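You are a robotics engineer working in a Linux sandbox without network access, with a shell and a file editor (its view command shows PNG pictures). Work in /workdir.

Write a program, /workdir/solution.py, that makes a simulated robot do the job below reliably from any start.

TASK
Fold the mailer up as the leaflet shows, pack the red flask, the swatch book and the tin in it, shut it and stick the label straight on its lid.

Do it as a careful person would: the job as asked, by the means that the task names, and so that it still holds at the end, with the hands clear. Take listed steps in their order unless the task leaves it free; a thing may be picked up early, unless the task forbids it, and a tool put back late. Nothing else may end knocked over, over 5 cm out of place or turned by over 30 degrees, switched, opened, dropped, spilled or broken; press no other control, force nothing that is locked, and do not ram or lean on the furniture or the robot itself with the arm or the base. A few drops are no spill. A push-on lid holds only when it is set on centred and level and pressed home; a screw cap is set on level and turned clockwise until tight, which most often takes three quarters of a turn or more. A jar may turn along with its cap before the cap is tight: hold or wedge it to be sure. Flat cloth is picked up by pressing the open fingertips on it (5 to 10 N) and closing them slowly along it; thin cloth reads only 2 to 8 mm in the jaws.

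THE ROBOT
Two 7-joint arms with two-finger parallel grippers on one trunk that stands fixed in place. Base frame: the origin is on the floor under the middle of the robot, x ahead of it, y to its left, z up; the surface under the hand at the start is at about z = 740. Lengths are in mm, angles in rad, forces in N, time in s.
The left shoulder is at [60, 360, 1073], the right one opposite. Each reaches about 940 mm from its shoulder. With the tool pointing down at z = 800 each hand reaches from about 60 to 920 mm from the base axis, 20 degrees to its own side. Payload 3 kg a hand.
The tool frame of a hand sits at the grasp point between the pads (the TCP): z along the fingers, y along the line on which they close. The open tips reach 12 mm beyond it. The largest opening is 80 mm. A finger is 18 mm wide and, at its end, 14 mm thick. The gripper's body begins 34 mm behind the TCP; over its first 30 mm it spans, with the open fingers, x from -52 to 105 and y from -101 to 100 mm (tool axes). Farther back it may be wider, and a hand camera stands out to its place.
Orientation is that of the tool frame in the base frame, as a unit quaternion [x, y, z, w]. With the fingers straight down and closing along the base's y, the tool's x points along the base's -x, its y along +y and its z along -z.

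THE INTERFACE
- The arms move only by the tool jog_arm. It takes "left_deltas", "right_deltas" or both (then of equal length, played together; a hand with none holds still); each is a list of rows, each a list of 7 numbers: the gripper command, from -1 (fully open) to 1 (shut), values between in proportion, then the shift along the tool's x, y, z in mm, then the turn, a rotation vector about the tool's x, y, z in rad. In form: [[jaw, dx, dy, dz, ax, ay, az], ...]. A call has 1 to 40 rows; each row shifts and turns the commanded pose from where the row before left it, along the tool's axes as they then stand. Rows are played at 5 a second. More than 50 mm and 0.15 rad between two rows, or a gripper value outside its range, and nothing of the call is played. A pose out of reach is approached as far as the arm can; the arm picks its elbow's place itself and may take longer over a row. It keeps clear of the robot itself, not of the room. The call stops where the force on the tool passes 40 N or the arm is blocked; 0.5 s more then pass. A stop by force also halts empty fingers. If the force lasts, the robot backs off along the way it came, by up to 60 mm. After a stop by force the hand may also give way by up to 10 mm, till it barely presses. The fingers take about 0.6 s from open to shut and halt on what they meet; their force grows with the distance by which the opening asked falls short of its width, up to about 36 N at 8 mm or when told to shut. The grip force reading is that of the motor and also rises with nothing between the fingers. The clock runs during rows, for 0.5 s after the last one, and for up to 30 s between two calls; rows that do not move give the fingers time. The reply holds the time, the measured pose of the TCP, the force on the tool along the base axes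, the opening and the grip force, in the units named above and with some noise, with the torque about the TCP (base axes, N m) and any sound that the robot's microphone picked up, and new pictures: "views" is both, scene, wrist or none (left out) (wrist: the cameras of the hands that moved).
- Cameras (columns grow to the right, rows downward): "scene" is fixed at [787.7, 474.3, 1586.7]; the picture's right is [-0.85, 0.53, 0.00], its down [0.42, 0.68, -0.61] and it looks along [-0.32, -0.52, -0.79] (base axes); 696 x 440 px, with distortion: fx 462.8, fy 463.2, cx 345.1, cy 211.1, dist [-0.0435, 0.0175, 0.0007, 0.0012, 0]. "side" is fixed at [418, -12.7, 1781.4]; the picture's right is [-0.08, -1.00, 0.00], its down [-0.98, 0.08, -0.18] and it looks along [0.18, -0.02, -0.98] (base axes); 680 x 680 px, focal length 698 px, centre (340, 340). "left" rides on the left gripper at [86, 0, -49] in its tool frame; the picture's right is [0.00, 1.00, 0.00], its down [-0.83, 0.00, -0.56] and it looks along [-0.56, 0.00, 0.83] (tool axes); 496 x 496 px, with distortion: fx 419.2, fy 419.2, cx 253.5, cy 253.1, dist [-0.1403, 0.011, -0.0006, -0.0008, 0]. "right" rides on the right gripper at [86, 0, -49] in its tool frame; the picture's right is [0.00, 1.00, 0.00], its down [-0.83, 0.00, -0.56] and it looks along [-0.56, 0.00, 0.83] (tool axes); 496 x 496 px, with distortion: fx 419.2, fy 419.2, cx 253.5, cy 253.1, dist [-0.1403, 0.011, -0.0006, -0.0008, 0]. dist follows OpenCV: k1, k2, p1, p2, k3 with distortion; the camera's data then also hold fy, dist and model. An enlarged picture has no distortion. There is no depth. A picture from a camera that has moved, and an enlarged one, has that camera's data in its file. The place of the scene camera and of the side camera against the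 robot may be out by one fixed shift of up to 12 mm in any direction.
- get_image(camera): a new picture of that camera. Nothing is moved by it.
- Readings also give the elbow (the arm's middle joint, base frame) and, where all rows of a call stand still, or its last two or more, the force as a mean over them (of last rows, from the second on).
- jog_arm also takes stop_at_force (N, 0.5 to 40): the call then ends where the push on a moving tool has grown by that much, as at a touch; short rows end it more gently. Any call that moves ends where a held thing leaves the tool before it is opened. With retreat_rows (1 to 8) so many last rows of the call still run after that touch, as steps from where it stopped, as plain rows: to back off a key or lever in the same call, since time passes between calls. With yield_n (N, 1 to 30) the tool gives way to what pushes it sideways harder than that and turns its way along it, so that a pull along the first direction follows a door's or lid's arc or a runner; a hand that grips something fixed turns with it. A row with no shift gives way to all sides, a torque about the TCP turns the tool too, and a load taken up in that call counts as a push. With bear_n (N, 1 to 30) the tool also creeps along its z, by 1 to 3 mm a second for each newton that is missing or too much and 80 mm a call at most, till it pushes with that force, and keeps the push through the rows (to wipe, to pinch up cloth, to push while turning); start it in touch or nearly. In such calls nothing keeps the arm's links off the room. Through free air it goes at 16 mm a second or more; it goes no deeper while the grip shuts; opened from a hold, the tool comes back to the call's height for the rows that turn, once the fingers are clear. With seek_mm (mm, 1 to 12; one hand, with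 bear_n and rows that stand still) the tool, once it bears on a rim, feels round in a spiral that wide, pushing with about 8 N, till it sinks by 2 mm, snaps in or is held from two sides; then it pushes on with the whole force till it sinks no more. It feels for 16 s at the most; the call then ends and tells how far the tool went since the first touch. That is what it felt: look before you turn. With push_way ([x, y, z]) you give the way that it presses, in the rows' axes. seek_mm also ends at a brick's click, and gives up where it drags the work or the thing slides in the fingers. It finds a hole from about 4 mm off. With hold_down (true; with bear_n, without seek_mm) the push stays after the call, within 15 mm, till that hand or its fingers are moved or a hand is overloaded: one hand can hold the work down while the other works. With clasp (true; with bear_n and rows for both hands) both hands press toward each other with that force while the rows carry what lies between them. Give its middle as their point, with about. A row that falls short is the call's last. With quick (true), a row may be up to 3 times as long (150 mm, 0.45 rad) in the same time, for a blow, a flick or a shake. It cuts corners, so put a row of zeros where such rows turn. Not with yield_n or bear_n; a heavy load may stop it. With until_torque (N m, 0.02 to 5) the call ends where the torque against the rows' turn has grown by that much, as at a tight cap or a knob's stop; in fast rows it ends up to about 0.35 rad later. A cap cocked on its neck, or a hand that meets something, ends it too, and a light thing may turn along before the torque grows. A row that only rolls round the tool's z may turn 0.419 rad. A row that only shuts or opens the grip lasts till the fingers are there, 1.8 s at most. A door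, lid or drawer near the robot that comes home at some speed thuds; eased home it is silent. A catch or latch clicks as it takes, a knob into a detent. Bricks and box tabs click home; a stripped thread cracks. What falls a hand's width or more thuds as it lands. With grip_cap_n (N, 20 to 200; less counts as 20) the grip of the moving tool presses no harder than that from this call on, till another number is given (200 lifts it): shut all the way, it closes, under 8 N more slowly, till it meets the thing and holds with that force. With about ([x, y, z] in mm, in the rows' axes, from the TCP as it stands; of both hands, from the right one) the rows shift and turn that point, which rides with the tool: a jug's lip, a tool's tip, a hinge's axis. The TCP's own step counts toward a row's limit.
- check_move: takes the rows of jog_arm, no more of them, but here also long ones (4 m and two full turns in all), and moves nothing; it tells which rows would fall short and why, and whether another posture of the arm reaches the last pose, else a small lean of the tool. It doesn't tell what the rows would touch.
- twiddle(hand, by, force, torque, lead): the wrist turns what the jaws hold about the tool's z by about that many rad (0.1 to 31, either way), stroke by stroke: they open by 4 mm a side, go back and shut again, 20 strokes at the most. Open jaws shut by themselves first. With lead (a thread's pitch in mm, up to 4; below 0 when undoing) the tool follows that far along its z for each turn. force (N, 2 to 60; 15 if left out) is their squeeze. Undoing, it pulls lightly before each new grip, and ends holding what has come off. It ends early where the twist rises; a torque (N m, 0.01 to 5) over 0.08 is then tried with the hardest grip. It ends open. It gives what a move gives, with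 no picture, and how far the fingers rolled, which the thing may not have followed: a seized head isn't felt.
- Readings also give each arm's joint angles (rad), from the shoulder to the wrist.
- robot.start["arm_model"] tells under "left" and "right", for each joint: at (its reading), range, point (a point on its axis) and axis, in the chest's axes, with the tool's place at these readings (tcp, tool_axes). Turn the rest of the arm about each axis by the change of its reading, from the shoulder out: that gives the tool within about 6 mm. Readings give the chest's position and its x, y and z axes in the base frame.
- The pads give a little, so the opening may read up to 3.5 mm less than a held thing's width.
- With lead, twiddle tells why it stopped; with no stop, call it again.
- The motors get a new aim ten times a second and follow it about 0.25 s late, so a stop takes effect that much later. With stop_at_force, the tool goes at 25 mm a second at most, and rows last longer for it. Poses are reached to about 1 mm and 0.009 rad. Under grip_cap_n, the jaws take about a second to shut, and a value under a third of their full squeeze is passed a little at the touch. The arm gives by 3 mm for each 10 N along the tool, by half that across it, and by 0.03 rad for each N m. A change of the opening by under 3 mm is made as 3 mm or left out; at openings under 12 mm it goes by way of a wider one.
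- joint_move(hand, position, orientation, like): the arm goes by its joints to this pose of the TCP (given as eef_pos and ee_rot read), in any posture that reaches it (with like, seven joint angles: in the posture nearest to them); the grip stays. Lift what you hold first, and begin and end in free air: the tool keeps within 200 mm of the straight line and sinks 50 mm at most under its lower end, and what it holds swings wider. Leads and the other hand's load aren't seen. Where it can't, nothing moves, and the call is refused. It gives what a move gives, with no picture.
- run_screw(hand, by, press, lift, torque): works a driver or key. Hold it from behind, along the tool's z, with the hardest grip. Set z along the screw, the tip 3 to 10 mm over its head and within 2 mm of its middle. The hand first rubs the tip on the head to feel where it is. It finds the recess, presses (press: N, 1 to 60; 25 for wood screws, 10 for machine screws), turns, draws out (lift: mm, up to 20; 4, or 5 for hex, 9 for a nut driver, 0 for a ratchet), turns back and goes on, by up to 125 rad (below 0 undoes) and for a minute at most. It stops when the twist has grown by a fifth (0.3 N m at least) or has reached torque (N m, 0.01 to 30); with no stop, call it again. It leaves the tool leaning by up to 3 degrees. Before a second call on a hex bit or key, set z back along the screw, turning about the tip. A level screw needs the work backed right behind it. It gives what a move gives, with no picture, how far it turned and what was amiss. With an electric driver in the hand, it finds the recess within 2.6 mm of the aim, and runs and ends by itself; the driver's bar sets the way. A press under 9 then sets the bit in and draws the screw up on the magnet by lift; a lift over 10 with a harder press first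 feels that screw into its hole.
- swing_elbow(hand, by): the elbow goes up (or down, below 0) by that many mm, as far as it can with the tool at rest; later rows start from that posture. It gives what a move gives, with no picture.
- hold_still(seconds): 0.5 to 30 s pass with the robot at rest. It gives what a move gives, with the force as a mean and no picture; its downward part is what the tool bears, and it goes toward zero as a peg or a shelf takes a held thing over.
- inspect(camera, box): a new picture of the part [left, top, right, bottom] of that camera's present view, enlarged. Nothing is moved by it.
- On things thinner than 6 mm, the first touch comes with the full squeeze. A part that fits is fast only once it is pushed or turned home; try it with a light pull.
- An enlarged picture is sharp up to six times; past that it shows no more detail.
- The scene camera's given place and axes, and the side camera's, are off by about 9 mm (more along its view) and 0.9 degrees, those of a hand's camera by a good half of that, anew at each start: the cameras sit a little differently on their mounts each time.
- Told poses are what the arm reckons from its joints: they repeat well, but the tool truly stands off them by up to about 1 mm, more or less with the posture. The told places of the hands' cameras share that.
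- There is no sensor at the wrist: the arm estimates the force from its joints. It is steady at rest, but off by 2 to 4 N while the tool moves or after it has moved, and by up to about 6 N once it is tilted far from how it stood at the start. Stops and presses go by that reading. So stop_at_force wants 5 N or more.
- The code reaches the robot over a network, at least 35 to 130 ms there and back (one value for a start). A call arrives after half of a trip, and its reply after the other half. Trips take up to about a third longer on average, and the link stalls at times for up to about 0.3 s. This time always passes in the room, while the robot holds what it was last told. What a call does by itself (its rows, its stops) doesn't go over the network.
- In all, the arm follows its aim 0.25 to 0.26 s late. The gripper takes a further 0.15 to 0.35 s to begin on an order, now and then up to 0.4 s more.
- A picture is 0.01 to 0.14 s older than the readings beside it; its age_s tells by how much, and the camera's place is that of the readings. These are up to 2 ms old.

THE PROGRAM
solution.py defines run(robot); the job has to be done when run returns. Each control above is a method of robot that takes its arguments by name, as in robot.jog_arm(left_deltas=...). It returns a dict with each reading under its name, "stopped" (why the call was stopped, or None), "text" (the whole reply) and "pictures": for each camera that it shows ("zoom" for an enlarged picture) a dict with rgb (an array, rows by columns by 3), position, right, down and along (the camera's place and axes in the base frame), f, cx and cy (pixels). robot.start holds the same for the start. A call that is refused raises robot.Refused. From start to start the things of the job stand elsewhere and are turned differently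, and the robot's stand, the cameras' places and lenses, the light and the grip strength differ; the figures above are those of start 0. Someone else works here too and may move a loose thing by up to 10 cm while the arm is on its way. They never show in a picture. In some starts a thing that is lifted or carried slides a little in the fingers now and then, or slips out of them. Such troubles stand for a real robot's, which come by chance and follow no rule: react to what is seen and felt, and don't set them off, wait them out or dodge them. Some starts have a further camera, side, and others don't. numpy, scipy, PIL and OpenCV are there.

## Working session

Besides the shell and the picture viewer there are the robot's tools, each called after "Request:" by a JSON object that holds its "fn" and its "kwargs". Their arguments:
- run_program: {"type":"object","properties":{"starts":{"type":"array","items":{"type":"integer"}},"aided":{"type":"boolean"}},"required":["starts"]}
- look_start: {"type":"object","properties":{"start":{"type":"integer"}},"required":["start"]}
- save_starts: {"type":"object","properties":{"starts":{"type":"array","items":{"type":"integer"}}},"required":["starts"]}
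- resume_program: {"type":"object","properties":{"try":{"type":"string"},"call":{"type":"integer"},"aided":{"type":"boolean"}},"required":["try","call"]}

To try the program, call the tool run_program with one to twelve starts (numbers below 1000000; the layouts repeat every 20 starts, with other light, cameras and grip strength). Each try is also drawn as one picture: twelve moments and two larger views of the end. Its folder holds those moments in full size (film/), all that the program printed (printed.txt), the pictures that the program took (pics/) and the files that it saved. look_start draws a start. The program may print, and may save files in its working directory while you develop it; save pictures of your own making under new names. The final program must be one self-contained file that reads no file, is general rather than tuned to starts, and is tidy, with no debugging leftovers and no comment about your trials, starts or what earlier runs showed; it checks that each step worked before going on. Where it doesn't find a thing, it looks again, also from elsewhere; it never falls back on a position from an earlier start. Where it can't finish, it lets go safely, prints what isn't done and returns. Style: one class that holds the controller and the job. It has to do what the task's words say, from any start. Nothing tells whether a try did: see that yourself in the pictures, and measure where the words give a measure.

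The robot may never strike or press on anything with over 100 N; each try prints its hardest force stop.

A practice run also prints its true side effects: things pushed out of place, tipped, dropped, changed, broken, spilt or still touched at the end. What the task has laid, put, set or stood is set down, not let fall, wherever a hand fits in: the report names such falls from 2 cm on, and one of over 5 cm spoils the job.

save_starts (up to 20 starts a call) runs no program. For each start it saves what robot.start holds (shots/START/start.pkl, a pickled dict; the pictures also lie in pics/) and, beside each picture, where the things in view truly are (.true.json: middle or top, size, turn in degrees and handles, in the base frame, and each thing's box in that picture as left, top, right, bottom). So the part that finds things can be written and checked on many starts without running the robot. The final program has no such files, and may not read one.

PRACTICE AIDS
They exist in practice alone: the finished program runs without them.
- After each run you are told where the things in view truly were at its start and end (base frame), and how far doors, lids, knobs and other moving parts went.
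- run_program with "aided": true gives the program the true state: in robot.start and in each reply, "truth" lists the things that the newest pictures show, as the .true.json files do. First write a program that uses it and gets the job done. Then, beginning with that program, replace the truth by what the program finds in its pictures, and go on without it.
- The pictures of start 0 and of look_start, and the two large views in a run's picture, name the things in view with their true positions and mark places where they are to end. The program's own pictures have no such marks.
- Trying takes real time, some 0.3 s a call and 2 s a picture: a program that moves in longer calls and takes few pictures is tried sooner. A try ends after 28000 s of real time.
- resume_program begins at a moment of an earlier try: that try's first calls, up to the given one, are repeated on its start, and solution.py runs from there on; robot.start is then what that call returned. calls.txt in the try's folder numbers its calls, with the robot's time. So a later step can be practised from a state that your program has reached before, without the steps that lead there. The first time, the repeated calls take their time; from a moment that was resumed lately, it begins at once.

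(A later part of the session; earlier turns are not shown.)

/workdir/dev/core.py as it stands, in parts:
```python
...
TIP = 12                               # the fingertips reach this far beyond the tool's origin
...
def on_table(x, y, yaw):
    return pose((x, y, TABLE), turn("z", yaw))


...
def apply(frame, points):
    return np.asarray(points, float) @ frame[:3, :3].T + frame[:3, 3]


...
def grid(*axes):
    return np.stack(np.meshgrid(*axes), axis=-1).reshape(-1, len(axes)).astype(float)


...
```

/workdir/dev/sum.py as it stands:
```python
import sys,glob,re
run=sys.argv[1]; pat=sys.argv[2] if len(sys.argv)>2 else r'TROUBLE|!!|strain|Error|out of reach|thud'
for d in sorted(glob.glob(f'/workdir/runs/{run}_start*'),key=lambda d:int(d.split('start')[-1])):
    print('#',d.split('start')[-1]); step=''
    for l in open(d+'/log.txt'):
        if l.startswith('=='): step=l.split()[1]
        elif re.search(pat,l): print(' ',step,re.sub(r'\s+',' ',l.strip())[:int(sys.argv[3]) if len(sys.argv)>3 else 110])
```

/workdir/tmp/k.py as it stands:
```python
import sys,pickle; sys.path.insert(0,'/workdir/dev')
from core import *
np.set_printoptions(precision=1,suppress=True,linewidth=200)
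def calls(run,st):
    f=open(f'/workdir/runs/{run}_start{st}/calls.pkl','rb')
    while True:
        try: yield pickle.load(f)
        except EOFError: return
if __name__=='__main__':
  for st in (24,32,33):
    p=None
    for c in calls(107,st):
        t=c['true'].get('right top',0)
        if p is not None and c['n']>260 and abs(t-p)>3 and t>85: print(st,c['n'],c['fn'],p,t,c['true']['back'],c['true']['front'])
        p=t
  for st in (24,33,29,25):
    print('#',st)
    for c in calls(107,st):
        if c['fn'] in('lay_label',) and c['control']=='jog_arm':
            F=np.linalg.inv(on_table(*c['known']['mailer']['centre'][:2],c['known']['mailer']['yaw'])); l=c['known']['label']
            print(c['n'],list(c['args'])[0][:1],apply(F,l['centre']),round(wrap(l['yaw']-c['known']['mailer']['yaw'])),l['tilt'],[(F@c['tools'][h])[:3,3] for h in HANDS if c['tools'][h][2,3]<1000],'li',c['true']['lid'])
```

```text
truly, parts that move: mailer tuck flap turns from 90 (shut) to 0 (open) degrees: -0 at the start, -1.3 to 119.4 on the way, 88 at the end; mailer right lid wing turns from 90 (shut) to 0 (open) degrees: 0 at the start, 0 to 159.6 on the way, 95.3 at the end; mailer lid turns from 90 (shut) to 0 (open) degrees: -0 at the start, -35.1 to 91.5 on the way, 91.5 at the end; mailer left inner wall turns from 90 (shut) to 0 (open) degrees: 0 at the start, 0 to 110.1 on the way, 89.4 at the end; mailer left wall top turns from 90 (shut) to 0 (open) degrees: 0 at the start, 0 to 99.5 on the way, 89.9 at the end; mailer left front ear turns from 90 (shut) to 0 (open) degrees: -0 at the start, -6.9 to 135.6 on the way, 89.5 at the end; mailer left lid wing turns from 90 (shut) to 0 (open) degrees: 0 at the start, 0 to 158.3 on the way, 94.6 at the end; mailer right back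 ear turns from 90 (shut) to 0 (open) degrees: 0 at the start, -25.2 to 138.4 on the way, 89.5 at the end
The mailer is folded, packed, shut and labelled.

start 95: the program ran to its end; ended at 566 s after 255 calls; force stops 0; side effects: none; picture: runs/115_start95/film.png
truly, at the start (base frame, mm): mailer middle [340.0, -38.0, 741.0], turned -90.0 degrees; red flask middle [578.0, 169.0, 749.0], turned -79.0 degrees; mailer inside top [344.0, -38.0, 743.0], turned -90.0 degrees; swatch book middle [379.0, 303.0, 748.0], turned 18.0 degrees; tin middle [633.0, 291.0, 749.0], turned 9.0 degrees; label middle [498.0, -296.0, 815.0], turned -93.0 degrees; label feeder middle [543.0, -298.0, 777.0], turned -93.0 degrees; mailer right lid wing middle [507.0, -141.0, 741.0], turned to 0.0 degrees (shut 90.0, open 0.0); mailer right back ear middle [422.0, -153.0, 741.0], turned to 0.0 degrees (shut 90.0, open 0.0); mailer lid middle [507.0, -39.0, 741.0], turned to -0.0 degrees (shut 90.0, open 0.0); mailer tuck flap middle [586.0, -39.0, 741.0], turned to -0.0 degrees (shut 90.0, open 0.0); mailer back wall middle [425.0, -38.0, 741.0], turned to -0.0 degrees (shut 90.0, open 0.0); mailer right outer wall middle [340.0, -159.0, 741.0], turned to -0.0 degrees (shut 90.0, open 0.0); mailer right wall top middle [339.0, -189.0, 741.0], turned to 0.0 degrees (shut 90.0, open 0.0); mailer leaflet middle [800.0, -96.0, 873.0], turned -91.0 degrees; mailer right inner wall middle [339.0, -220.0, 741.0], turned to 0.0 degrees (shut 90.0, open 0.0)
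truly, at the end (base frame, mm): mailer middle [314.0, 4.0, 741.0], turned -80.0 degrees; red flask middle [657.0, 149.0, 749.0], turned -90.0 degrees; mailer inside top [318.0, 4.0, 743.0], turned -80.0 degrees; swatch book middle [379.0, 303.0, 748.0], turned 18.0 degrees; tin middle [633.0, 291.0, 749.0], turned 9.0 degrees; label middle [498.0, -296.0, 815.0], turned -93.0 degrees; label feeder middle [543.0, -298.0, 777.0], turned -93.0 degrees; white plug middle [514.0, -670.0, 747.0], turned -90.0 degrees; white plug middle [514.0, -720.0, 747.0], turned -90.0 degrees; white lead middle [385.0, -695.0, 743.0]; mailer left lid wing middle [399.0, 122.0, 840.0], turned to 0.1 degrees (shut 90.0, open 0.0)
truly, parts that move: mailer right lid wing turns from 90 (shut) to 0 (open) degrees: 0 at the start, 0 to 0.2 on the way, 0.1 at the end; mailer right back ear turns from 90 (shut) to 0 (open) degrees: 0 at the start, -27.8 to 0.2 on the way, -12.8 at the end; mailer lid turns from 90 (shut) to 0 (open) degrees: -0 at the start, -37.2 to 40.4 on the way, -18.2 at the end; mailer tuck flap turns from 90 (shut) to 0 (open) degrees: -0 at the start, -1.2 to 5.8 on the way, -1.1 at the end; mailer back wall turns from 90 (shut) to 0 (open) degrees: -0 at the start, -0.1 to 146.2 on the way, 73.4 at the end; mailer right outer wall turns from 90 (shut) to 0 (open) degrees: -0 at the start, -0 to 1.1 on the way, 0.3 at the end; mailer right wall top turns from 90 (shut) to 0 (open) degrees: 0 at the start, 0 to 0 on the way, -0 at the end; mailer right inner wall turns from 90 (shut) to 0 (open) degrees: 0 at the start, 0 to 0 on the way, -0 at the end
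Not done: the right side, the left side, placing the box, the right wing, the left wing and the tuck, packing the red flask, packing the swatch book, packing the tin, shutting the lid, the label

start 99: the program ran to its end; ended at 268 s after 157 calls; force stops 1, the hardest at 40 N; side effects: none; picture: runs/115_start99/film.png
truly, at the start (base frame, mm): mailer middle [490.0, -49.0, 741.0], turned -105.0 degrees; red flask middle [392.0, 253.0, 749.0], turned 32.0 degrees; mailer inside top [494.0, -50.0, 743.0], turned -105.0 degrees; swatch book middle [707.0, 218.0, 748.0], turned 13.0 degrees; tin middle [562.0, 371.0, 749.0], turned 67.0 degrees; label middle [512.0, -343.0, 815.0], turned -105.0 degrees; mailer right lid wing middle [627.0, -190.0, 741.0], turned to 0.0 degrees (shut 90.0, open 0.0); label feeder middle [555.0, -355.0, 777.0], turned -105.0 degrees; mailer right back ear middle [541.0, -181.0, 741.0], turned to 0.0 degrees (shut 90.0, open 0.0); mailer lid middle [651.0, -91.0, 741.0], turned to -0.0 degrees (shut 90.0, open 0.0); mailer tuck flap middle [727.0, -110.0, 741.0], turned to -0.0 degrees (shut 90.0, open 0.0); mailer back wall middle [572.0, -70.0, 741.0], turned to -0.0 degrees (shut 90.0, open 0.0); mailer leaflet middle [887.0, -92.0, 873.0], turned -95.0 degrees; mailer right wall top middle [452.0, -196.0, 741.0], turned to 0.0 degrees (shut 90.0, open 0.0); mailer right outer wall middle [460.0, -166.0, 741.0], turned to -0.0 degrees (shut 90.0, open 0.0); mailer right inner wall middle [444.0, -225.0, 741.0], turned to 0.0 degrees (shut 90.0, open 0.0)
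truly, at the end (base frame, mm): mailer middle [496.0, -48.0, 741.0], turned -105.0 degrees; red flask middle [392.0, 253.0, 749.0], turned 32.0 degrees; mailer inside top [500.0, -49.0, 743.0], turned -105.0 degrees; swatch book middle [707.0, 218.0, 748.0], turned 13.0 degrees; tin middle [562.0, 371.0, 749.0], turned 67.0 degrees; label middle [512.0, -343.0, 815.0], turned -105.0 degrees; label feeder middle [555.0, -355.0, 777.0], turned -105.0 degrees; case cover middle [463.0, 700.0, 788.0], turned -90.0 degrees; white lead middle [485.0, -695.0, 743.0]; short divider middle [590.0, 700.0, 768.0], turned -90.0 degrees; white plug middle [614.0, -670.0, 747.0], turned -90.0 degrees; short divider middle [620.0, 700.0, 768.0], turned -90.0 degrees; short divider middle [650.0, 700.0, 768.0], turned -90.0 degrees; white plug middle [614.0, -720.0, 747.0], turned -90.0 degrees; long divider middle [680.0, 700.0, 768.0], turned -90.0 degrees; mailer right inner wall middle [451.0, -224.0, 742.0], turned to -0.0 degrees (shut 90.0, open 0.0)
truly, parts that move: mailer right lid wing turns from 90 (shut) to 0 (open) degrees: 0 at the start, 0 to 0 on the way, -0 at the end; mailer right back ear turns from 90 (shut) to 0 (open) degrees: 0 at the start, 0 to 0.1 on the way, 0.1 at the end; mailer lid turns from 90 (shut) to 0 (open) degrees: -0 at the start, -0 to 0.2 on the way, 0 at the end; mailer tuck flap turns from 90 (shut) to 0 (open) degrees: -0 at the start, -0 to -0 on the way, -0 at the end; mailer back wall turns from 90 (shut) to 0 (open) degrees: -0 at the start, -0 to 0.1 on the way, 0 at the end; mailer right wall top turns from 90 (shut) to 0 (open) degrees: 0 at the start, 0 to 0 on the way, -0 at the end; mailer right outer wall turns from 90 (shut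) to 0 (open) degrees: -0 at the start, -0 to 0.2 on the way, 0.1 at the end; mailer right inner wall turns from 90 (shut) to 0 (open) degrees: 0 at the start, 0 to 0 on the way, -0 at the end
Not done: the front wall, the back wall, the left ears, the right side, the left side, placing the box, the right wing, the left wing and the tuck, packing the red flask, packing the swatch book, packing the tin, shutting the lid, the label
```

```bash
cd /workdir; python dev/sum.py 115 'TROUBLE|NOT STILL|refused|BACKOFF|Traceback' 170
```

```text
# 80
# 81
  1 [48] t=96 TROUBLE stopped in row 23 (right hand): the force on the tool passed its limit at 40 N ( l:[ -30 -147 58] F[ 0 -2 0] o80 r:[-28 50 18] F[-1 2 0] o50 | err [-0.4
# 82
  13 [605] t=1232 TROUBLE the label isn't straight on the lid r:[ 37 -124 189] F[-4 4 2] o16 | rbe=90 rwi=96 rt=88 rl=92 rwa=90 ba=91 li=92 tu=88 rfe=90 lbe=90 lwa=90 lwi=95 l
  13 [654] t=1322 TROUBLE the label isn't straight on the lid r:[ 37 -124 189] F[-3 4 3] o16 | rbe=90 rwi=95 rt=88 rl=92 rwa=90 ba=91 li=92 tu=88 rfe=90 lbe=90 lwa=90 lwi=95 l
  13 [703] t=1412 TROUBLE the label isn't straight on the lid r:[ 37 -124 190] F[-4 2 3] o16 | rbe=90 rwi=95 rt=88 rl=92 rwa=90 ba=91 li=92 tu=88 rfe=90 lbe=90 lwa=90 lwi=95 l
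# 83
# 85
# 86
# 87
  13 [589] t=1241 TROUBLE stopped in row 5 (right hand): the force on the tool passed its limit at 40 N (t l:[ 22 -26 79] F[-2 2 1] o16 r:[44 20 71] F[ 0 -1 2] o10 | rfe=90 ll
# 90
  1 NOT STILL THERE ('tin', 'left')
# 92
  4 [172] t=381 TROUBLE stopped in row 6 (left hand): the held thing left the tool; the commanded pose i l:[-359 33 44] F[ 2 -2 1] o11 | lfe=79 fr=81 lbe=80 ba=77 rbe=-13 li=
# 94
# 95
  4 [198] t=442 TROUBLE the red flask is out of reach | rbe=-13 li=-15 ba=79 lbe=82 fr=80 lfe=80 err [-1.1 -0. 0.3]
  4 BACKOFF red flask
  4 [239] t=522 TROUBLE the mailer was moved | rbe=-13 li=-18 ba=73 lbe=82 fr=80 lfe=80 err [-0.9 0.1 -0.2]
  4 [247] t=536 TROUBLE the mailer can't be carried there | rbe=-13 li=-18 ba=73 lbe=82 fr=80 lfe=80 err [-1.5 0.5 -0.3]
  4 [254] t=554 TROUBLE the mailer can't be carried there | rbe=-13 li=-18 ba=73 lbe=82 fr=80 lfe=80 err [-1.3 0.5 -0.3]
# 99
  1 [65] t=128 TROUBLE the front wall isn't up | err [-0.3 -0.2 -0.4]
  1 [101] t=179 TROUBLE stopped in row 2 (right hand): the force on the tool passed its limit at 40 N (t l:[ -28 -164 14] F[ 0 -2 2] o80 r:[-29 48 18] F[1 0 0] o50 | err [-1.
  1 [148] t=248 TROUBLE the edge of the card isn't felt l:[ 28 -159 14] F[ 1 -4 2] o80 r:[27 46 18] F[ 1 -2 20] o50 | err [ 0. -0.2 -0.2]
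```

```bash
cd /workdir; cut -c1-220 runs/115_start99/log.txt | head -60; dev/T 115 99 25 150 fr,err | cut -c1-200
```

```text
== 0 finding the things (call 0, t=0, 05:19)
== 1 the front wall (call 15, t=26, 05:20)
[19] t=42 look q=0.87  |  err [-0.  -0.1 -0.4]
  front ('left', 28) [1. 0. 0.] [ 0. -0. -1.]
  edge [1.9 0.5]
[65] t=128 look q=0.91  |  err [-0.3 -0.2 -0.4]
[65] t=128 TROUBLE the front wall isn't up |  err [-0.3 -0.2 -0.4]
== 1 the front wall (call 68, t=133, 05:21)
[72] t=138 look q=0.89  |  err [-0.8 -0.3 -0.4]
  front ('left', -28) [1. 0. 0.] [ 0. -0. -1.]
  !![101] stopped in row 2 (right hand): the force on the tool passed its limit at 40 N (the readings are from after the stop); the commanded pose is now the measured one
[101] t=179 TROUBLE stopped in row 2 (right hand): the force on the tool passed its limit at 40 N (t l:[ -28 -164   14] F[ 0 -2  2] o80 r:[-29  48  18] F[1 0 0] o50 |  err [-1.6  2.6 -0.4]
== 1 the front wall (call 110, t=196, 05:22)
[114] t=201 look q=0.90  |  err [ 0.  -0.2 -0.2]
  front ('left', 28) [1. 0. 0.] [ 0. -0. -1.]
[148] t=248 TROUBLE the edge of the card isn't felt l:[  28 -159   14] F[ 1 -4  2] o80 r:[27 46 18] F[ 1 -2 20] o50 |  err [ 0.  -0.2 -0.2]
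[157] t=268 END |  err [-0.5  1.7 -0.2]
{'red flask': ([392.0, 253.0, 749.0], 32.0, 0), 'swatch book': ([707.0, 218.0, 748.0], 13.0, 0), 'tin': ([562.0, 371.0, 749.0], 67.0, 0), 'label': ([512.0, -343.0, 815.0], -105.0, 0)}
[25] fold_front:1531 r:[28 45 29] F[0 -1 -1] o50 err [-0. -0.1 -0.4] g 501
[26] swing:859 r:[28 46 30] F[1 -1 -1] o50 err [-0. -0.1 -0.4] joi gap 133
[27] approach:1114 l:[28 -194 84] F[0 1 0] o80 r:[28 45 30] F[0 -2 -1] o50 err [-0. -0.1 -0.4] g 141
travel left strain 8 off 0.3 0.006 [-0.7 -1.2 1.8 2.4 1.4 1.2 1.5]
[28] approach:1115 l:[28 -194 84] F[0 1 0] o80 r:[28 45 30] F[0 -2 -1] o50 err [-0. -0.1 -0.4] get gap 141
[29] fold_front:1533 l:[28 -193 84] F[0 1 0] o80 r:[28 46 23] F[-1 -2 1] o50 err [-0. -0.1 -0.4] g 139
[30] fold_front:1534 l:[28 -194 84] F[-1 1 0] o80 r:[28 46 18] F[4 -6 20] o50 err [-0. -0.1 -0.4] g 137
[31] find_edge:1503 l:[28 -173 22] F[-1 0 2] o80 r:[28 46 18] F[4 -6 20] o50 err [-0. -0.1 -0.4] g 142
[32] feel:899 l:[28 -173 18] F[0 -2 2] o80 r:[28 46 18] F[4 -6 20] o50 err [-0. -0.1 -0.4] g 144
[33] feel:899 l:[28 -173 18] F[0 -2 2] o80 r:[28 46 18] F[4 -6 20] o50 err [-0. -0.1 -0.4] g 145
[34] feel:899 l:[28 -174 16] F[0 -2 2] o80 r:[28 46 18] F[4 -6 20] o50 err [-0. -0.1 -0.4] g 146
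[35] feel:899 l:[28 -173 15] F[1 -2 1] o80 r:[28 46 18] F[4 -5 20] o50 err [-0. -0.1 -0.4] g 146
[36] feel:899 l:[28 -173 14] F[0 -2 1] o80 r:[28 46 18] F[3 -5 20] o50 err [-0. -0.1 -0.4] g 146
[37] feel:899 l:[28 -174 14] F[0 -1 2] o80 r:[28 46 18] F[3 -5 20] o50 err [-0. -0.1 -0.4] g 146
[38] feel:899 l:[28 -173 12] F[0 -1 1] o80 r:[28 46 18] F[3 -5 20] o50 err [-0. -0.1 -0.4] g 144
[39] feel:899 l:[28 -173 12] F[-1 0 4] o80 r:[28 46 18] F[3 -5 20] o50 err [-0. -0.1 0.6] g 145
[40] feel:899 l:[28 -173 11] F[-1 -1 6] o80 r:[28 46 18] F[3 -5 20] o50 err [-0. -0.1 0.6] g 146
[41] find_edge:1507 l:[28 -174 15] F[0 0 -2] o80 r:[27 46 18] F[3 -5 20] o50 err [-0. -0.1 0.6] g 148
[42] feel:899 l:[28 -170 14] F[0 -2 0] o80 r:[27 46 18] F[3 -5 20] o50 err [-0. -0.1 0.6] g 144
[43] feel:899 l:[28 -168 14] F[-1 -2 0] o80 r:[27 46 18] F[3 -5 20] o50 err [-0.3 0.9 0.6] g 143
[44] feel:899 l:[28 -167 15] F[0 -2 -1] o80 r:[27 46 18] F[2 -5 20] o50 err [-1.3 0.6 0.6] g 141
[45] feel:899 l:[28 -167 14] F[0 -2 0] o80 r:[27 46 18] F[3 -5 20] o50 err [-1.3 0.6 0.6] g 141
[46] feel:899 l:[28 -166 14] F[0 -5 0] o80 r:[27 46 18] F[2 -5 20] o50 err [-1.3 0.6 0.6] g 140
[47] feel:899 l:[28 -166 14] F[0 -6 0] o80 r:[27 46 18] F[2 -4 20] o50 err [-1.3 0.6 0.6] g 140
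[48] feel:899 l:[28 -165 14] F[0 -9 0] o79 r:[27 47 18] F[1 -3 19] o50 err [-1.3 0.6 0.6] g 140
[49] feel:899 l:[28 -164 14] F[0 -10 0] o79 r:[27 47 18] F[1 -2 18] o50 err [-1.3 0.6 0.6] g 140
[50] feel:899 l:[28 -164 14] F[-1 -11 2] o78 r:[27 47 18] F[2 0 18] o50 err [-0.5 1.8 0.6] g 139
[51] fold_front:1537 l:[28 -142 57] F[0 -1 0] o80 r:[27 48 18] F[1 1 18] o50 err [-1.5 1.6 0.6] g 101
[52] fold_front:1538 l:[28 -168 31] F[0 1 2] o80 r:[27 48 18] F[1 1 18] o50 err [-1.5 1.6 0.6] g 135
[53] fold_front:1539 l:[28 -160 22] F[-1 -1 1] o80 r:[27 48 18] F[1 0 18] o50 err [-1.5 1.6 0.6] g 133
[54] fold_front:1540 l:[28 -77 40] F[1 -4 1] o80 r:[27 48 18] F[0 2 17] o50 err [-1.5 1.6 0.6] g 60
[55] fold_front:1541 l:[28 -77 40] F[1 -4 1] o80 r:[27 48 18] F[0 2 17] o50 err [-1.5 1.6 0.6] hol gap 60
[56] fold_front:1542 l:[28 -192 84] F[1 1 1] o80 r:[27 48 18] F[0 1 18] o50 err [-1.5 1.6 0.6] g 137
[57] fold_front:1543 l:[28 -192 84] F[1 0 1] o80 r:[28 45 22] F[-1 -1 -1] o50 err [-1.3 0.6 -0.4] g 137
[58] fold_front:1544 l:[28 -192 84] F[1 0 1] o80 r:[28 46 70] F[0 -1 -2] o50 err [-1.3 0.6 -0.4] g 155
[59] rise:851 r:[28 46 70] F[0 0 -3] o50 err [-1.3 0.6 -0.4] g 125
[60] swing:859 r:[27 46 70] F[-1 -1 -1] o50 err [-1.3 0.6 -0.4] joi gap 484
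travel left strain 4 off 0.2 0.007 [-0.4 -0.3 0.1 2.5 0. 0.9 -0.3]
[61] rise:851 err [-1.3 0.6 -0.4] g 418
[62] swing:859 err [-1.3 0.6 -0.4] joi gap 419
travel right strain 4 off 0.6 0.004 [0.6 -0.1 -0.1 2.2 -0.1 1.2 -0.7]
[63] outlooks:1090 err [-1.3 0.6 -0.4] get gap 419
[64] swing:859 err [-1.3 0.6 -0.4] joi gap 69
travel left strain 2 off 0.4 0.006 [0.4 0. 0.1 2. -0. 1.2 -0.5]
[65] outlooks:1090 err [-1.3 0.6 -0.4] get gap 69
[66] err [-0.3 -0.2 -0.4] get gap 69
[67] swing:859 err [-0.3 -0.2 -0.4] joi gap 424
travel left strain 2 off 0.4 0.004 [-0.2 -0.3 -0.1 2.5 -0. 0.9 -0.3]
[68] swing:859 err [-0.3 -0.2 -0.4] joi gap 532
travel right strain 2 off 1.0 0.004 [-0.2 -0.3 -0.1 2.5 -0. 0.9 -0.3]
[69] swing:859 err [-0.3 -0.2 -0.4] joi gap 343
travel left strain 2 off 0.8 0.003 [0.4 -0. 0.1 2.1 -0. 1.1 -0.5]
[70] outlooks:1090 err [-0.3 -0.2 -0.4] get gap 343
[71] swing:859 err [-0.3 -0.2 -0.4] joi gap 68
travel right strain 1 off 1.6 0.002 [0.3 -0.2 0.1 2.2 -0. 1.1 -0.7]
[72] outlooks:1090 err [-0.3 -0.2 -0.4] get gap 68
[73] swing:859 err [-0.8 -0.3 -0.4] joi gap 343
travel right strain 1 off 0.4 0.004 [-0.2 -0.3 -0.1 2.5 -0. 0.9 -0.3]
[74] swing:859 err [-0.8 -0.3 -0.4] joi gap 532
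travel left strain 2 off 0.8 0.003 [-0.2 -0.3 -0.1 2.5 -0. 0.9 -0.3]
[75] swing:859 err [-0.8 -0.3 -0.4] joi gap 381
[76] approach:1114 r:[-28 45 70] F[0 -3 -1] o50 err [-0.8 -0.3 -0.4] g 420
travel right strain 19 off 1.0 0.003 [-0.3 1. 1. 1.7 -0.5 1.2 -2.1]
[77] approach:1115 r:[-28 45 70] F[0 -3 -1] o50 err [-0.8 -0.3 -0.4] get gap 420
[78] fold_front:1531 r:[-28 46 30] F[0 -2 -1] o50 err [-0.8 -0.3 -0.4] g 436
[79] swing:859 r:[-28 46 30] F[1 -2 0] o50 err [-0.8 -0.3 -0.4] joi gap 121
[80] approach:1114 l:[-28 -193 84] F[0 0 0] o80 r:[-28 46 30] F[1 -2 0] o50 err [-0.8 -0.3 -0.4] g 131
travel left strain 18 off 0.3 0.001 [-0.7 -1.1 1.8 2.5 1.4 1.1 1.3]
[81] approach:1115 l:[-28 -193 84] F[0 0 0] o80 r:[-28 46 30] F[1 -2 0] o50 err [-0.8 -0.3 -0.4] get gap 131
[82] fold_front:1533 l:[-28 -194 84] F[0 0 0] o80 r:[-28 46 23] F[1 -2 -1] o50 err [-0.8 -0.3 -0.4] g 129
[83] fold_front:1534 l:[-28 -194 84] F[0 0 0] o80 r:[-28 46 18] F[6 -5 20] o50 err [-0.8 -0.3 0.6] g 128
[84] find_edge:1503 l:[-29 -173 21] F[-1 -1 0] o80 r:[-28 46 18] F[6 -5 20] o50 err [-0.8 -0.3 -0.4] g 135
[85] feel:899 l:[-28 -173 18] F[0 0 1] o80 r:[-28 46 18] F[6 -4 20] o50 err [-0.8 -0.3 -0.4] g 137
[86] feel:899 l:[-28 -173 17] F[0 0 1] o80 r:[-28 46 18] F[6 -4 20] o50 err [-0.8 -0.3 -0.4] g 138
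[87] feel:899 l:[-28 -173 16] F[0 0 1] o80 r:[-28 46 18] F[6 -4 20] o50 err [-0.8 -0.3 -0.4] g 139
[88] feel:899 l:[-28 -174 15] F[1 0 1] o80 r:[-28 46 18] F[6 -4 20] o50 err [-1.1 0.6 -0.4] g 139
[89] feel:899 l:[-28 -173 14] F[1 0 1] o80 r:[-28 46 18] F[6 -4 20] o50 err [-1.1 0.6 -0.4] g 140
[90] feel:899 l:[-28 -174 13] F[1 0 2] o80 r:[-28 46 18] F[6 -4 20] o50 err [-1.1 0.6 -0.4] g 141
[91] feel:899 l:[-28 -173 12] F[0 0 2] o80 r:[-28 46 18] F[6 -5 20] o50 err [-1.1 0.6 -0.4] g 142
[92] feel:899 l:[-28 -173 12] F[0 0 3] o80 r:[-28 46 18] F[6 -5 20] o50 err [-1.1 0.6 -0.4] g 141
[93] feel:899 l:[-28 -173 12] F[0 0 6] o80 r:[-28 46 18] F[6 -4 20] o50 err [-1.1 0.6 -0.4] g 142
[94] find_edge:1507 l:[-28 -174 14] F[-1 1 0] o80 r:[-28 46 18] F[6 -4 20] o50 err [-1.1 0.6 -0.4] g 140
[95] feel:899 l:[-28 -169 15] F[1 -1 0] o80 r:[-28 46 18] F[6 -4 20] o50 err [-1.1 0.6 -0.4] g 137
[96] feel:899 l:[-28 -169 14] F[1 -1 1] o80 r:[-28 46 18] F[6 -4 20] o50 err [-1.1 0.6 -0.4] g 137
[97] feel:899 l:[-28 -167 14] F[1 -1 0] o80 r:[-28 46 18] F[6 -4 20] o50 err [-1.1 0.6 -0.4] g 136
[98] feel:899 l:[-28 -166 14] F[1 -3 0] o80 r:[-29 46 18] F[6 -4 20] o50 err [-1.1 0.6 -0.4] g 135
[99] feel:899 l:[-28 -166 14] F[1 -5 0] o80 r:[-29 46 18] F[6 -4 20] o50 err [-1.1 0.6 -0.4] g 134
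[100] feel:899 l:[-28 -166 14] F[-1 -7 1] o79 r:[-29 47 18] F[5 -3 19] o50 err [-1.1 0.6 0.6] g 134
[101] feel:899 l:[-28 -164 14] F[0 -2 2] o80 r:[-29 48 18] F[1 0 0] o50 err [-1.6 2.6 -0.4] g 134
[102] l:[-28 -164 14] F[0 -2 2] o80 r:[-29 48 18] F[1 0 0] o50 err [-1.6 2.6 -0.4] get gap 134
[103] withdraw:925 l:[-28 -165 14] F[0 -1 2] o80 r:[-29 47 18] F[1 0 1] o50 err [-1.6 2.6 -0.4] g 134
[104] withdraw:927 l:[-28 -164 43] F[0 -1 -1] o80 r:[-29 47 18] F[1 -1 1] o50 err [-1.6 2.6 -0.4] g 118
[105] withdraw:925 l:[-28 -164 43] F[0 0 -1] o80 r:[-29 48 18] F[0 -1 3] o64 err [-1.6 2.6 -0.4] g 118
[106] withdraw:927 l:[-28 -164 43] F[0 -1 -1] o80 r:[-29 63 44] F[-1 -3 -1] o64 err [-1.6 2.6 -0.4] g 143
[107] rise:851 r:[-29 62 43] F[-1 -3 -1] o64 err [-1.6 2.6 -0.4] g 104
[108] swing:859 r:[-29 62 44] F[0 -3 -1] o64 err [-1.6 2.6 -0.4] joi gap 432
travel left strain 4 off 0.7 0.005 [-0.4 -0.3 0.1 2.5 0. 0.9 -0.3]
[109] rise:851 err [-1.6 2.6 -0.4] g 387
[110] swing:859 err [-1.6 2.6 -0.4] joi gap 503
travel right strain 4 off 0.6 0.005 [-0.4 -0.3 0.1 2.5 0. 0.9 -0.3]
[111] swing:859 err [-1.6 2.6 -0.4] joi gap 337
travel left strain 2 off 0.4 0.004 [0.5 -0. 0.1 2.1 -0. 1.1 -0.5]
[112] outlooks:1090 err [-1.6 2.6 -0.4] get gap 337
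[113] swing:859 err [-1.6 2.6 -0.4] joi gap 69
travel right strain 2 off 0.3 0.003 [0.3 -0.2 0.1 2.3 -0. 1.1 -0.7]
[114] outlooks:1090 err [-1.6 2.6 -0.4] get gap 69
[115] swing:859 err [0. -0.2 -0.2] joi gap 344
travel right strain 1 off 1.6 0.006 [-0.2 -0.3 -0.1 2.5 -0. 0.9 -0.3]
[116] swing:859 err [0. -0.2 -0.2] joi gap 530
travel left strain 2 off 0.8 0.004 [-0.2 -0.3 -0.1 2.5 -0. 0.9 -0.3]
[117] swing:859 err [0. -0.2 -0.2] joi gap 423
[118] approach:1114 r:[28 46 69] F[1 -1 -1] o50 err [0. -0.2 -0.2] g 487
travel right strain 12 off 0.8 0.004 [2.5 -1.3 -1.9 1.8 -0.9 1.4 -1.9]
[119] approach:1115 r:[28 46 69] F[1 -1 -1] o50 err [0. -0.2 -0.2] get gap 487
[120] fold_front:1531 r:[28 46 30] F[0 -2 -2] o50 err [0. -0.2 -0.2] g 500
[121] swing:859 r:[28 46 30] F[3 -2 -1] o50 err [0. -0.2 -0.2] joi gap 134
[122] approach:1114 l:[28 -194 84] F[-1 0 2] o80 r:[28 46 30] F[1 -2 -1] o50 err [0. -0.2 -0.2] g 142
travel left strain 8 off 0.5 0.004 [-0.7 -1.2 1.8 2.4 1.4 1.2 1.4]
[123] approach:1115 l:[28 -194 84] F[-1 0 2] o80 r:[28 46 30] F[1 -2 -1] o50 err [0. -0.2 -0.2] get gap 142
[124] fold_front:1533 l:[28 -194 84] F[0 0 1] o80 r:[27 45 22] F[2 -3 -1] o50 err [0. -0.2 -0.2] g 139
[125] fold_front:1534 l:[28 -194 84] F[0 0 1] o80 r:[28 46 18] F[2 -3 21] o50 err [0. -0.2 -0.2] g 138
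[126] find_edge:1503 l:[27 -173 22] F[0 0 1] o80 r:[28 46 18] F[2 -3 21] o50 err [0. -0.2 -0.2] g 143
[127] feel:899 l:[28 -173 18] F[0 1 1] o80 r:[28 46 18] F[2 -3 21] o50 err [0. -0.2 -0.2] g 145
[128] feel:899 l:[28 -173 17] F[0 1 2] o80 r:[28 46 18] F[2 -3 21] o50 err [0. -0.2 -0.2] g 145
[129] feel:899 l:[28 -173 16] F[0 1 2] o80 r:[28 46 18] F[2 -3 21] o50 err [0. -0.2 -0.2] g 146
[130] feel:899 l:[28 -173 15] F[0 1 3] o80 r:[28 46 18] F[2 -3 20] o50 err [0. -0.2 -0.2] g 146
[131] feel:899 l:[28 -174 14] F[0 0 3] o80 r:[28 46 18] F[2 -3 20] o50 err [0. -0.2 -0.2] g 147
[132] feel:899 l:[28 -173 13] F[0 0 3] o80 r:[28 46 18] F[2 -3 20] o50 err [0. -0.2 -0.2] g 146
[133] feel:899 l:[28 -173 12] F[1 -1 2] o80 r:[28 46 18] F[3 -3 21] o50 err [0. -0.2 -0.2] g 145
[134] feel:899 l:[28 -173 11] F[1 -1 3] o80 r:[28 46 18] F[2 -3 21] o50 err [0. -0.2 -0.2] g 145
[135] feel:899 l:[28 -173 11] F[0 -1 6] o80 r:[28 46 18] F[2 -3 21] o50 err [0. -0.2 -0.2] g 146
[136] find_edge:1507 l:[28 -174 15] F[1 0 1] o80 r:[28 46 18] F[2 -3 21] o50 err [0. -0.2 -0.2] g 147
[137] feel:899 l:[28 -169 14] F[0 -2 2] o80 r:[28 46 18] F[2 -3 21] o50 err [0. -0.2 -0.2] g 143
[138] feel:899 l:[28 -168 14] F[0 -1 2] o80 r:[28 46 18] F[2 -3 21] o50 err [0. -0.2 -0.2] g 142
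[139] feel:899 l:[28 -167 15] F[0 -1 1] o80 r:[28 46 18] F[2 -3 21] o50 err [0. -0.2 -0.2] g 141
[140] feel:899 l:[27 -166 15] F[0 -1 1] o80 r:[27 46 18] F[2 -3 21] o50 err [0. -0.2 -0.2] g 140
[141] feel:899 l:[28 -166 14] F[-1 -2 2] o80 r:[27 46 18] F[2 -3 21] o50 err [0. -0.2 -0.2] g 140
[142] feel:899 l:[28 -165 15] F[0 -1 0] o80 r:[27 46 18] F[2 -3 21] o50 err [0. -0.2 -0.2] g 139
[143] feel:899 l:[28 -163 15] F[0 -2 0] o80 r:[27 46 18] F[2 -3 21] o50 err [0. -0.2 -0.2] g 137
[144] feel:899 l:[28 -163 14] F[1 -3 2] o80 r:[27 46 18] F[2 -3 21] o50 err [0. -0.2 -0.2] g 137
[145] feel:899 l:[28 -161 14] F[1 -2 1] o80 r:[27 46 18] F[2 -3 21] o50 err [0. -0.2 -0.2] g 135
[146] feel:899 l:[28 -161 14] F[0 -3 3] o80 r:[27 46 18] F[2 -2 21] o50 err [0. -0.2 -0.2] g 136
[147] feel:899 l:[28 -160 15] F[1 -2 0] o80 r:[27 46 18] F[2 -3 21] o50 err [0. -0.2 -0.2] g 134
[148] feel:899 l:[28 -159 14] F[1 -4 2] o80 r:[27 46 18] F[1 -2 20] o50 err [0. -0.2 -0.2] g 134
[149] l:[28 -159 14] F[1 -4 2] o80 r:[27 46 18] F[1 -2 20] o50 err [0. -0.2 -0.2] get gap 134
[150] withdraw:925 l:[28 -159 14] F[1 -4 2] o80 r:[27 46 18] F[1 -2 20] o50 err [-0.3 0.7 -0.2] g 134
```

```bash
cd /workdir; cat > tmp/fe.py <<'E'
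import sys,glob,re; sys.path.insert(0,'/workdir/tmp')
from k import *
np.set_printoptions(precision=1,suppress=True,linewidth=220)
c0=next(calls(115,99)); print(c0.keys())
for c in calls(115,99):
    if c['n'] in (39,40): print({k:v for k,v in c.items() if k not in('pictures','known','true','tools','joints')})
    if c['n']>41: break
E
python tmp/fe.py | cut -c1-2500; sed -n 1,200p dev/dbg.py | grep -n "edge" 
```

```text
dict_keys(['n', 'control', 'args', 'fn', 'joints', 'tools', 'place', 'angles', 'mount', 'tint', 'opening', 'true', 'known', 'pictures'])
{'n': 39, 'control': 'jog_arm', 'args': {'left_deltas': [[-1.0, -7.105427357601002e-15, -0.03489949670256465, 0.9993908270190559, -1.5279087259226707e-18, 1.3616186300792178e-18, 1.3024114678563527e-17], [-1.0, 7.105427357601002e-15, 0.0, 0.0, -1.5279087259226707e-18, 1.3616186300792178e-18, 1.3024114678563527e-17]]}, 'fn': 'feel', 'place': array([ 490.1,  -49.1, -104.6]), 'angles': {'front': np.float64(-1.0174284445440955), 'back': np.float64(0.1291277159465246), 'lid': np.float64(-0.23049412264379893), 'tuck': np.float64(-0.6176114503040215), 'left wing': np.float64(0.2730635544026647), 'left front ear': np.float64(0.28793335316722235), 'left back ear': np.float64(0.15665947205156994), 'left wall': np.float64(-0.14831760626012755), 'left top': np.float64(0.16529801490616322), 'left lining': np.float64(0.21211050587305202), 'right wing': np.float64(0.29152990778054666), 'right front ear': np.float64(0.2276878430009775), 'right back ear': np.float64(-0.37625994648652705), 'right wall': np.float64(-0.2499612763034285), 'right top': np.float64(0.196804634346701), 'right lining': np.float64(0.2396207247777728)}, 'mount': {'left': array([ 3.2,  1.2,  6.4, -0.4, -0.5, -0.1]), 'right': array([ 1. ,  0.9, -4.5, -0. ,  0.3, -0.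 ])}, 'tint': {'left': array([1. , 1. , 0.9], dtype=float32), 'right': array([1. , 1. , 0.9], dtype=float32)}, 'opening': {'left': 80.1, 'right': 50.1}}
{'n': 40, 'control': 'jog_arm', 'args': {'left_deltas': [[-1.0, 7.105427357601002e-15, -0.034899496702507804, 0.9993908270190559, -1.5279087259226707e-18, 1.3616186300792178e-18, 1.3024114678563527e-17], [-1.0, -7.105427357601002e-15, -5.684341886080802e-14, 0.0, -1.5279087259226707e-18, 1.3616186300792178e-18, 1.3024114678563527e-17]]}, 'fn': 'feel', 'place': array([ 490.1,  -49.1, -104.6]), 'angles': {'front': np.float64(-1.0174284445440955), 'back': np.float64(0.1291277159465246), 'lid': np.float64(-0.23049412264379893), 'tuck': np.float64(-0.6176114503040215), 'left wing': np.float64(0.2730635544026647), 'left front ear': np.float64(0.28793335316722235), 'left back ear': np.float64(0.15665947205156994), 'left wall': np.float64(-0.14831760626012755), 'left top': np.float64(0.16529801490616322), 'left lining': np.float64(0.21211050587305202), 'right wing': np.float64(0.29152990778054666), 'right front ear': np.float64(0.2276878430009775), 'right back ear': np.float64(-0.37625994648652705), 'right wall': np.float64(-0.2499612763034285), 'right top': np.float64(0.196804634346701), 'right lining': np.float64(0.2396207247777728)}, 'mount': {'left': array([ 3.2,  1.2,  6.4, -0.4, -0.5, -0.1]), 'right': array([ 1. ,  0.9, -4.5, -0. ,  0.3, -0. ])}, 'tint': {'left': array([1. , 1. , 0.9], dtype=float32), 'right': array([1. , 1. , 0.9], dtype=float32)}, 'opening': {'left': 79.8, 'right': 50.1}}
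47:            for q,e in zip(*s.match_edges(v,s.camera(v),s.place,s.angles,3)[2:]): cv2.circle(im,tuple(q.round().astype(int).tolist()),1,(0,255,0) if abs(e)<1.5 else (255,0,0),-1)
88:    def find_edge(s,*a):
89:        g=super().find_edge(*a); log('  edge',g[1:3,3]); return g
101:KEEP=('mount','place','angles','tint','things','edge','room','jaws','last_hand','holder','aim','slant','has_label')
```

```bash
cd /workdir; cat > tmp/fe.py <<'E'
import sys,glob,re; sys.path.insert(0,'/workdir/tmp')
from k import *
np.set_printoptions(precision=1,suppress=True,linewidth=220)
for run in map(int,sys.argv[1:]):
  for d in sorted(glob.glob(f'/workdir/runs/{run}_start*')):
    st=int(d.split('start')[1]); seq=[]; prev=None
    for c in calls(run,st):
        if c['fn']=='fold_back' or c['n']>200: break
        if c['fn']=='find_edge' and (prev!='feel'): seq.append([[],[],[],None]); ph=0
        elif c['fn']=='find_edge': ph=1
        if c['fn']=='feel':
            h=list(c['args'])[0][:-7]; T=np.linalg.inv(on_table(*c['place']))@c['tools'][h]
            low=apply(T,grid((-9,9),(-c['opening'][h]/2-14,c['opening'][h]/2+14),(TIP,))); low=low[np.argsort(low[:,2])[:2]].mean(0)
            seq[-1][ph].append(low[2] if ph==0 else (low[1],low[2])); seq[-1][3]=(h[0],round(np.degrees(np.arcsin(abs(T[2,1]))),1),round(np.degrees(np.arcsin(T[2,0]))))
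        if c['fn']=='fold_front' and seq and len(seq[-1][2])<4 and c['control']=='jog_arm': seq[-1][2].append(round(c['true'].get('front',-99)))
        prev=c['fn']
    for s in seq: print(run,st,s[3],'z',np.array(s[0][-4:]),'edge y',np.array(s[1])[-1:,0],'z',np.array(s[1])[-3:,1],'front',s[2])
E
python tmp/fe.py 109 113 115
```

```text
109 40 ('l', np.float64(2.1), 0) z [0.4 0.1 0.1 0.2] edge y [-111.] z [0.4 0.4 0.2] front [41, 17, 17, 17]
109 41 ('l', np.float64(2.0), 12) z [1.9 1.8 1.6 1.4] edge y [-163.] z [2.  2.1 2. ] front [44, 18, 18, 135]
109 42 ('l', np.float64(2.0), 0) z [0.6 0.4 0.4 0.5] edge y [-110.6] z [0.5 0.5 0.4] front [48, 22, 22, 137]
109 43 ('l', np.float64(2.0), 0) z [1.2 0.5 0.5 0.5] edge y [-111.5] z [0.9 1.  1.1] front [46, 20, 20, 136]
109 44 ('l', np.float64(1.8), -12) z [1.8 1.6 1.3 1.3] edge y [-162.6] z [2.2 2.4 2.3] front [48, 21, 21, 137]
109 47 ('l', np.float64(2.3), 0) z [0.3 0.2 0.2 0.4] edge y [-112.2] z [0.2 0.2 0.2] front [49, 21, 21, 138]
109 50 ('l', np.float64(2.1), 0) z [ 0.5 -0.   0.2  0.1] edge y [-112.2] z [0.6 0.7 0.7] front [46, 19, 19, 136]
109 52 ('l', np.float64(2.3), 0) z [-0.2 -0.5 -0.5 -0.4] edge y [-111.5] z [0.3 0.2 0.1] front [17, 17, 18, 137]
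109 55 ('l', np.float64(7.1), 0) z [-0.5 -1.8 -2.9 -3.8] edge y [-109.] z [0.9 1.  0.8] front [50, 21, 21, 136]
109 56 ('l', np.float64(7.1), 0) z [-0.7 -1.7 -2.6 -3.4] edge y [-110.8] z [0.7 0.4 0.4] front [48, 20, 20, 136]
109 57 ('l', np.float64(2.3), 0) z [0.3 0.2 0.2 0.2] edge y [-110.8] z [0.2 0.5 0.3] front [48, 22, 22, 138]
109 59 ('l', np.float64(2.0), 0) z [0.2 0.4 0.2 0.4] edge y [-111.2] z [0.4 0.4 0.3] front [47, 20, 20, 137]
113 60 ('l', np.float64(1.9), 0) z [ 0.5 -0.4 -0.4 -0.5] edge y [-108.] z [0.3 0.2 1. ] front [0, 0, 0]
113 60 ('l', np.float64(1.9), 0) z [-0.6 -0.6 -0.6 -0.4] edge y [-109.3] z [-0.5 -0.4 -0.5] front [41, 17, 17, 137]
113 61 ('l', np.float64(1.9), 12) z [2.7 2.  1.8 1.6] edge y [-164.5] z [3.2 3.1 3.1] front [0, 0, 0, 0]
113 61 ('l', np.float64(2.1), -12) z [2.7 1.9 1.8 1.5] edge y [-110.1] z [3.  2.9 2.9] front [45, 19, 19, 135]
113 64 ('l', np.float64(2.1), -12) z [2.1 2.  1.8 1.6] edge y [-109.5] z [2.2 2.2 2.2] front [46, 20, 20, 136]
113 65 ('l', np.float64(7.2), 0) z [1.8 0.8 0.7 0.7] edge y [-108.7] z [1.3 1.2 1.1] front [49, 21, 21, 135]
113 66 ('r', np.float64(7.0), 0) z [0.4 0.3 0.4 0.4] edge y [-111.2] z [0.7 0.8 0.6] front [45, 19, 19, 136]
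113 68 ('l', np.float64(2.3), 0) z [0.5 0.4 0.4 0.4] edge y [-111.4] z [0.7 0.6 0.3] front [44, 19, 19, 19]
113 69 ('l', np.float64(2.1), 12) z [2.  1.7 1.5 1.3] edge y [-111.3] z [2.1 2.3 1.9] front [38, 15, 15, 135]
113 71 ('l', np.float64(2.0), 0) z [-0.8 -1.5 -2.7 -4.1] edge y [-109.6] z [0.4 0.3 0.3] front [43, 18, 18, 136]
113 73 ('l', np.float64(2.3), -12) z [ 1.1  0.1 -1.1 -2.3] edge y [-109.9] z [1.6 1.5 1.6] front [40, 17, 16, 136]
113 74 ('l', np.float64(2.2), 0) z [0.4 0.3 0.3 0. ] edge y [-111.3] z [0.4 0.4 0.3] front [50, 23, 23, 138]
113 77 ('l', np.float64(1.8), 0) z [0.5 0.4 0.2 0.1] edge y [-111.] z [0.1 0.2 0.4] front [47, 21, 21, 137]
113 78 ('l', np.float64(2.4), 0) z [ 0.3 -0.3 -0.4 -0.3] edge y [-110.] z [-0.3 -0.4 -0.4] front [18, 18, 18, 137]
115 80 ('l', np.float64(1.8), 0) z [0.1 0.1 0.  0.1] edge y [-109.9] z [0.3 0.3 0.3] front [43, 18, 18, 137]
115 81 ('l', np.float64(2.1), 12) z [2.5 2.  1.9 1.7] edge y [-110.9] z [3.  3.3 3.4] front [0, 0, 0, 0]
115 81 ('l', np.float64(2.0), 12) z [2.1 1.9 1.7 1.5] edge y [-110.2] z [2.  2.5 2.4] front [43, 18, 18, 135]
115 82 ('l', np.float64(1.9), 0) z [0.9 0.3 0.2 0.2] edge y [-111.9] z [1.5 1.5 1.5] front [45, 20, 20, 136]
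115 83 ('l', np.float64(2.2), 0) z [0.4 0.1 0.1 0.1] edge y [-110.5] z [0.4 0.2 0.2] front [48, 22, 22, 137]
115 85 ('l', np.float64(7.1), 0) z [ 0.1 -0.1  0.   0. ] edge y [-110.8] z [ 0.1  0.2 -0. ] front [49, 23, 23, 136]
115 86 ('r', np.float64(7.3), 0) z [ 0.4  0.3 -0.   0.1] edge y [-110.8] z [0.3 0.2 0.2] front [50, 22, 22, 137]
115 87 ('l', np.float64(2.3), 0) z [0.1 0.1 0.  0.2] edge y [-111.4] z [0.2 0.1 0.1] front [50, 22, 22, 139]
115 90 ('l', np.float64(1.9), 0) z [1.5 0.9 0.8 0.9] edge y [-110.7] z [1.9 1.7 1.7] front [46, 20, 19, 137]
115 92 ('l', np.float64(2.4), 0) z [1.  0.2 0.1 0. ] edge y [-111.4] z [1.1 1.  0.9] front [18, 18, 18, 137]
115 94 ('l', np.float64(1.9), 0) z [0.7 0.7 0.6 0.6] edge y [-110.4] z [0.5 0.4 0.5] front [48, 23, 22, 138]
115 95 ('l', np.float64(7.2), 0) z [-0.9 -1.7 -2.6 -3.7] edge y [-110.2] z [0.2 0.3 0.5] front [50, 23, 23, 136]
115 99 ('l', np.float64(2.3), 0) z [-0.6 -2.  -2.1 -2.3] edge y [-111.4] z [0.3 0.2 0.2] front [0, 0, 0, 0]
115 99 ('l', np.float64(2.1), 0) z [-1.1 -2.  -2.2 -1.9] edge y [-111.] z [ 0.4  0.  -0.1] front [0, 0, 0]
115 99 ('l', np.float64(1.7), 0) z [-0.4 -2.  -2.3 -2.2] edge y [-105.3] z [0.7 0.8 0.8] front []
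```

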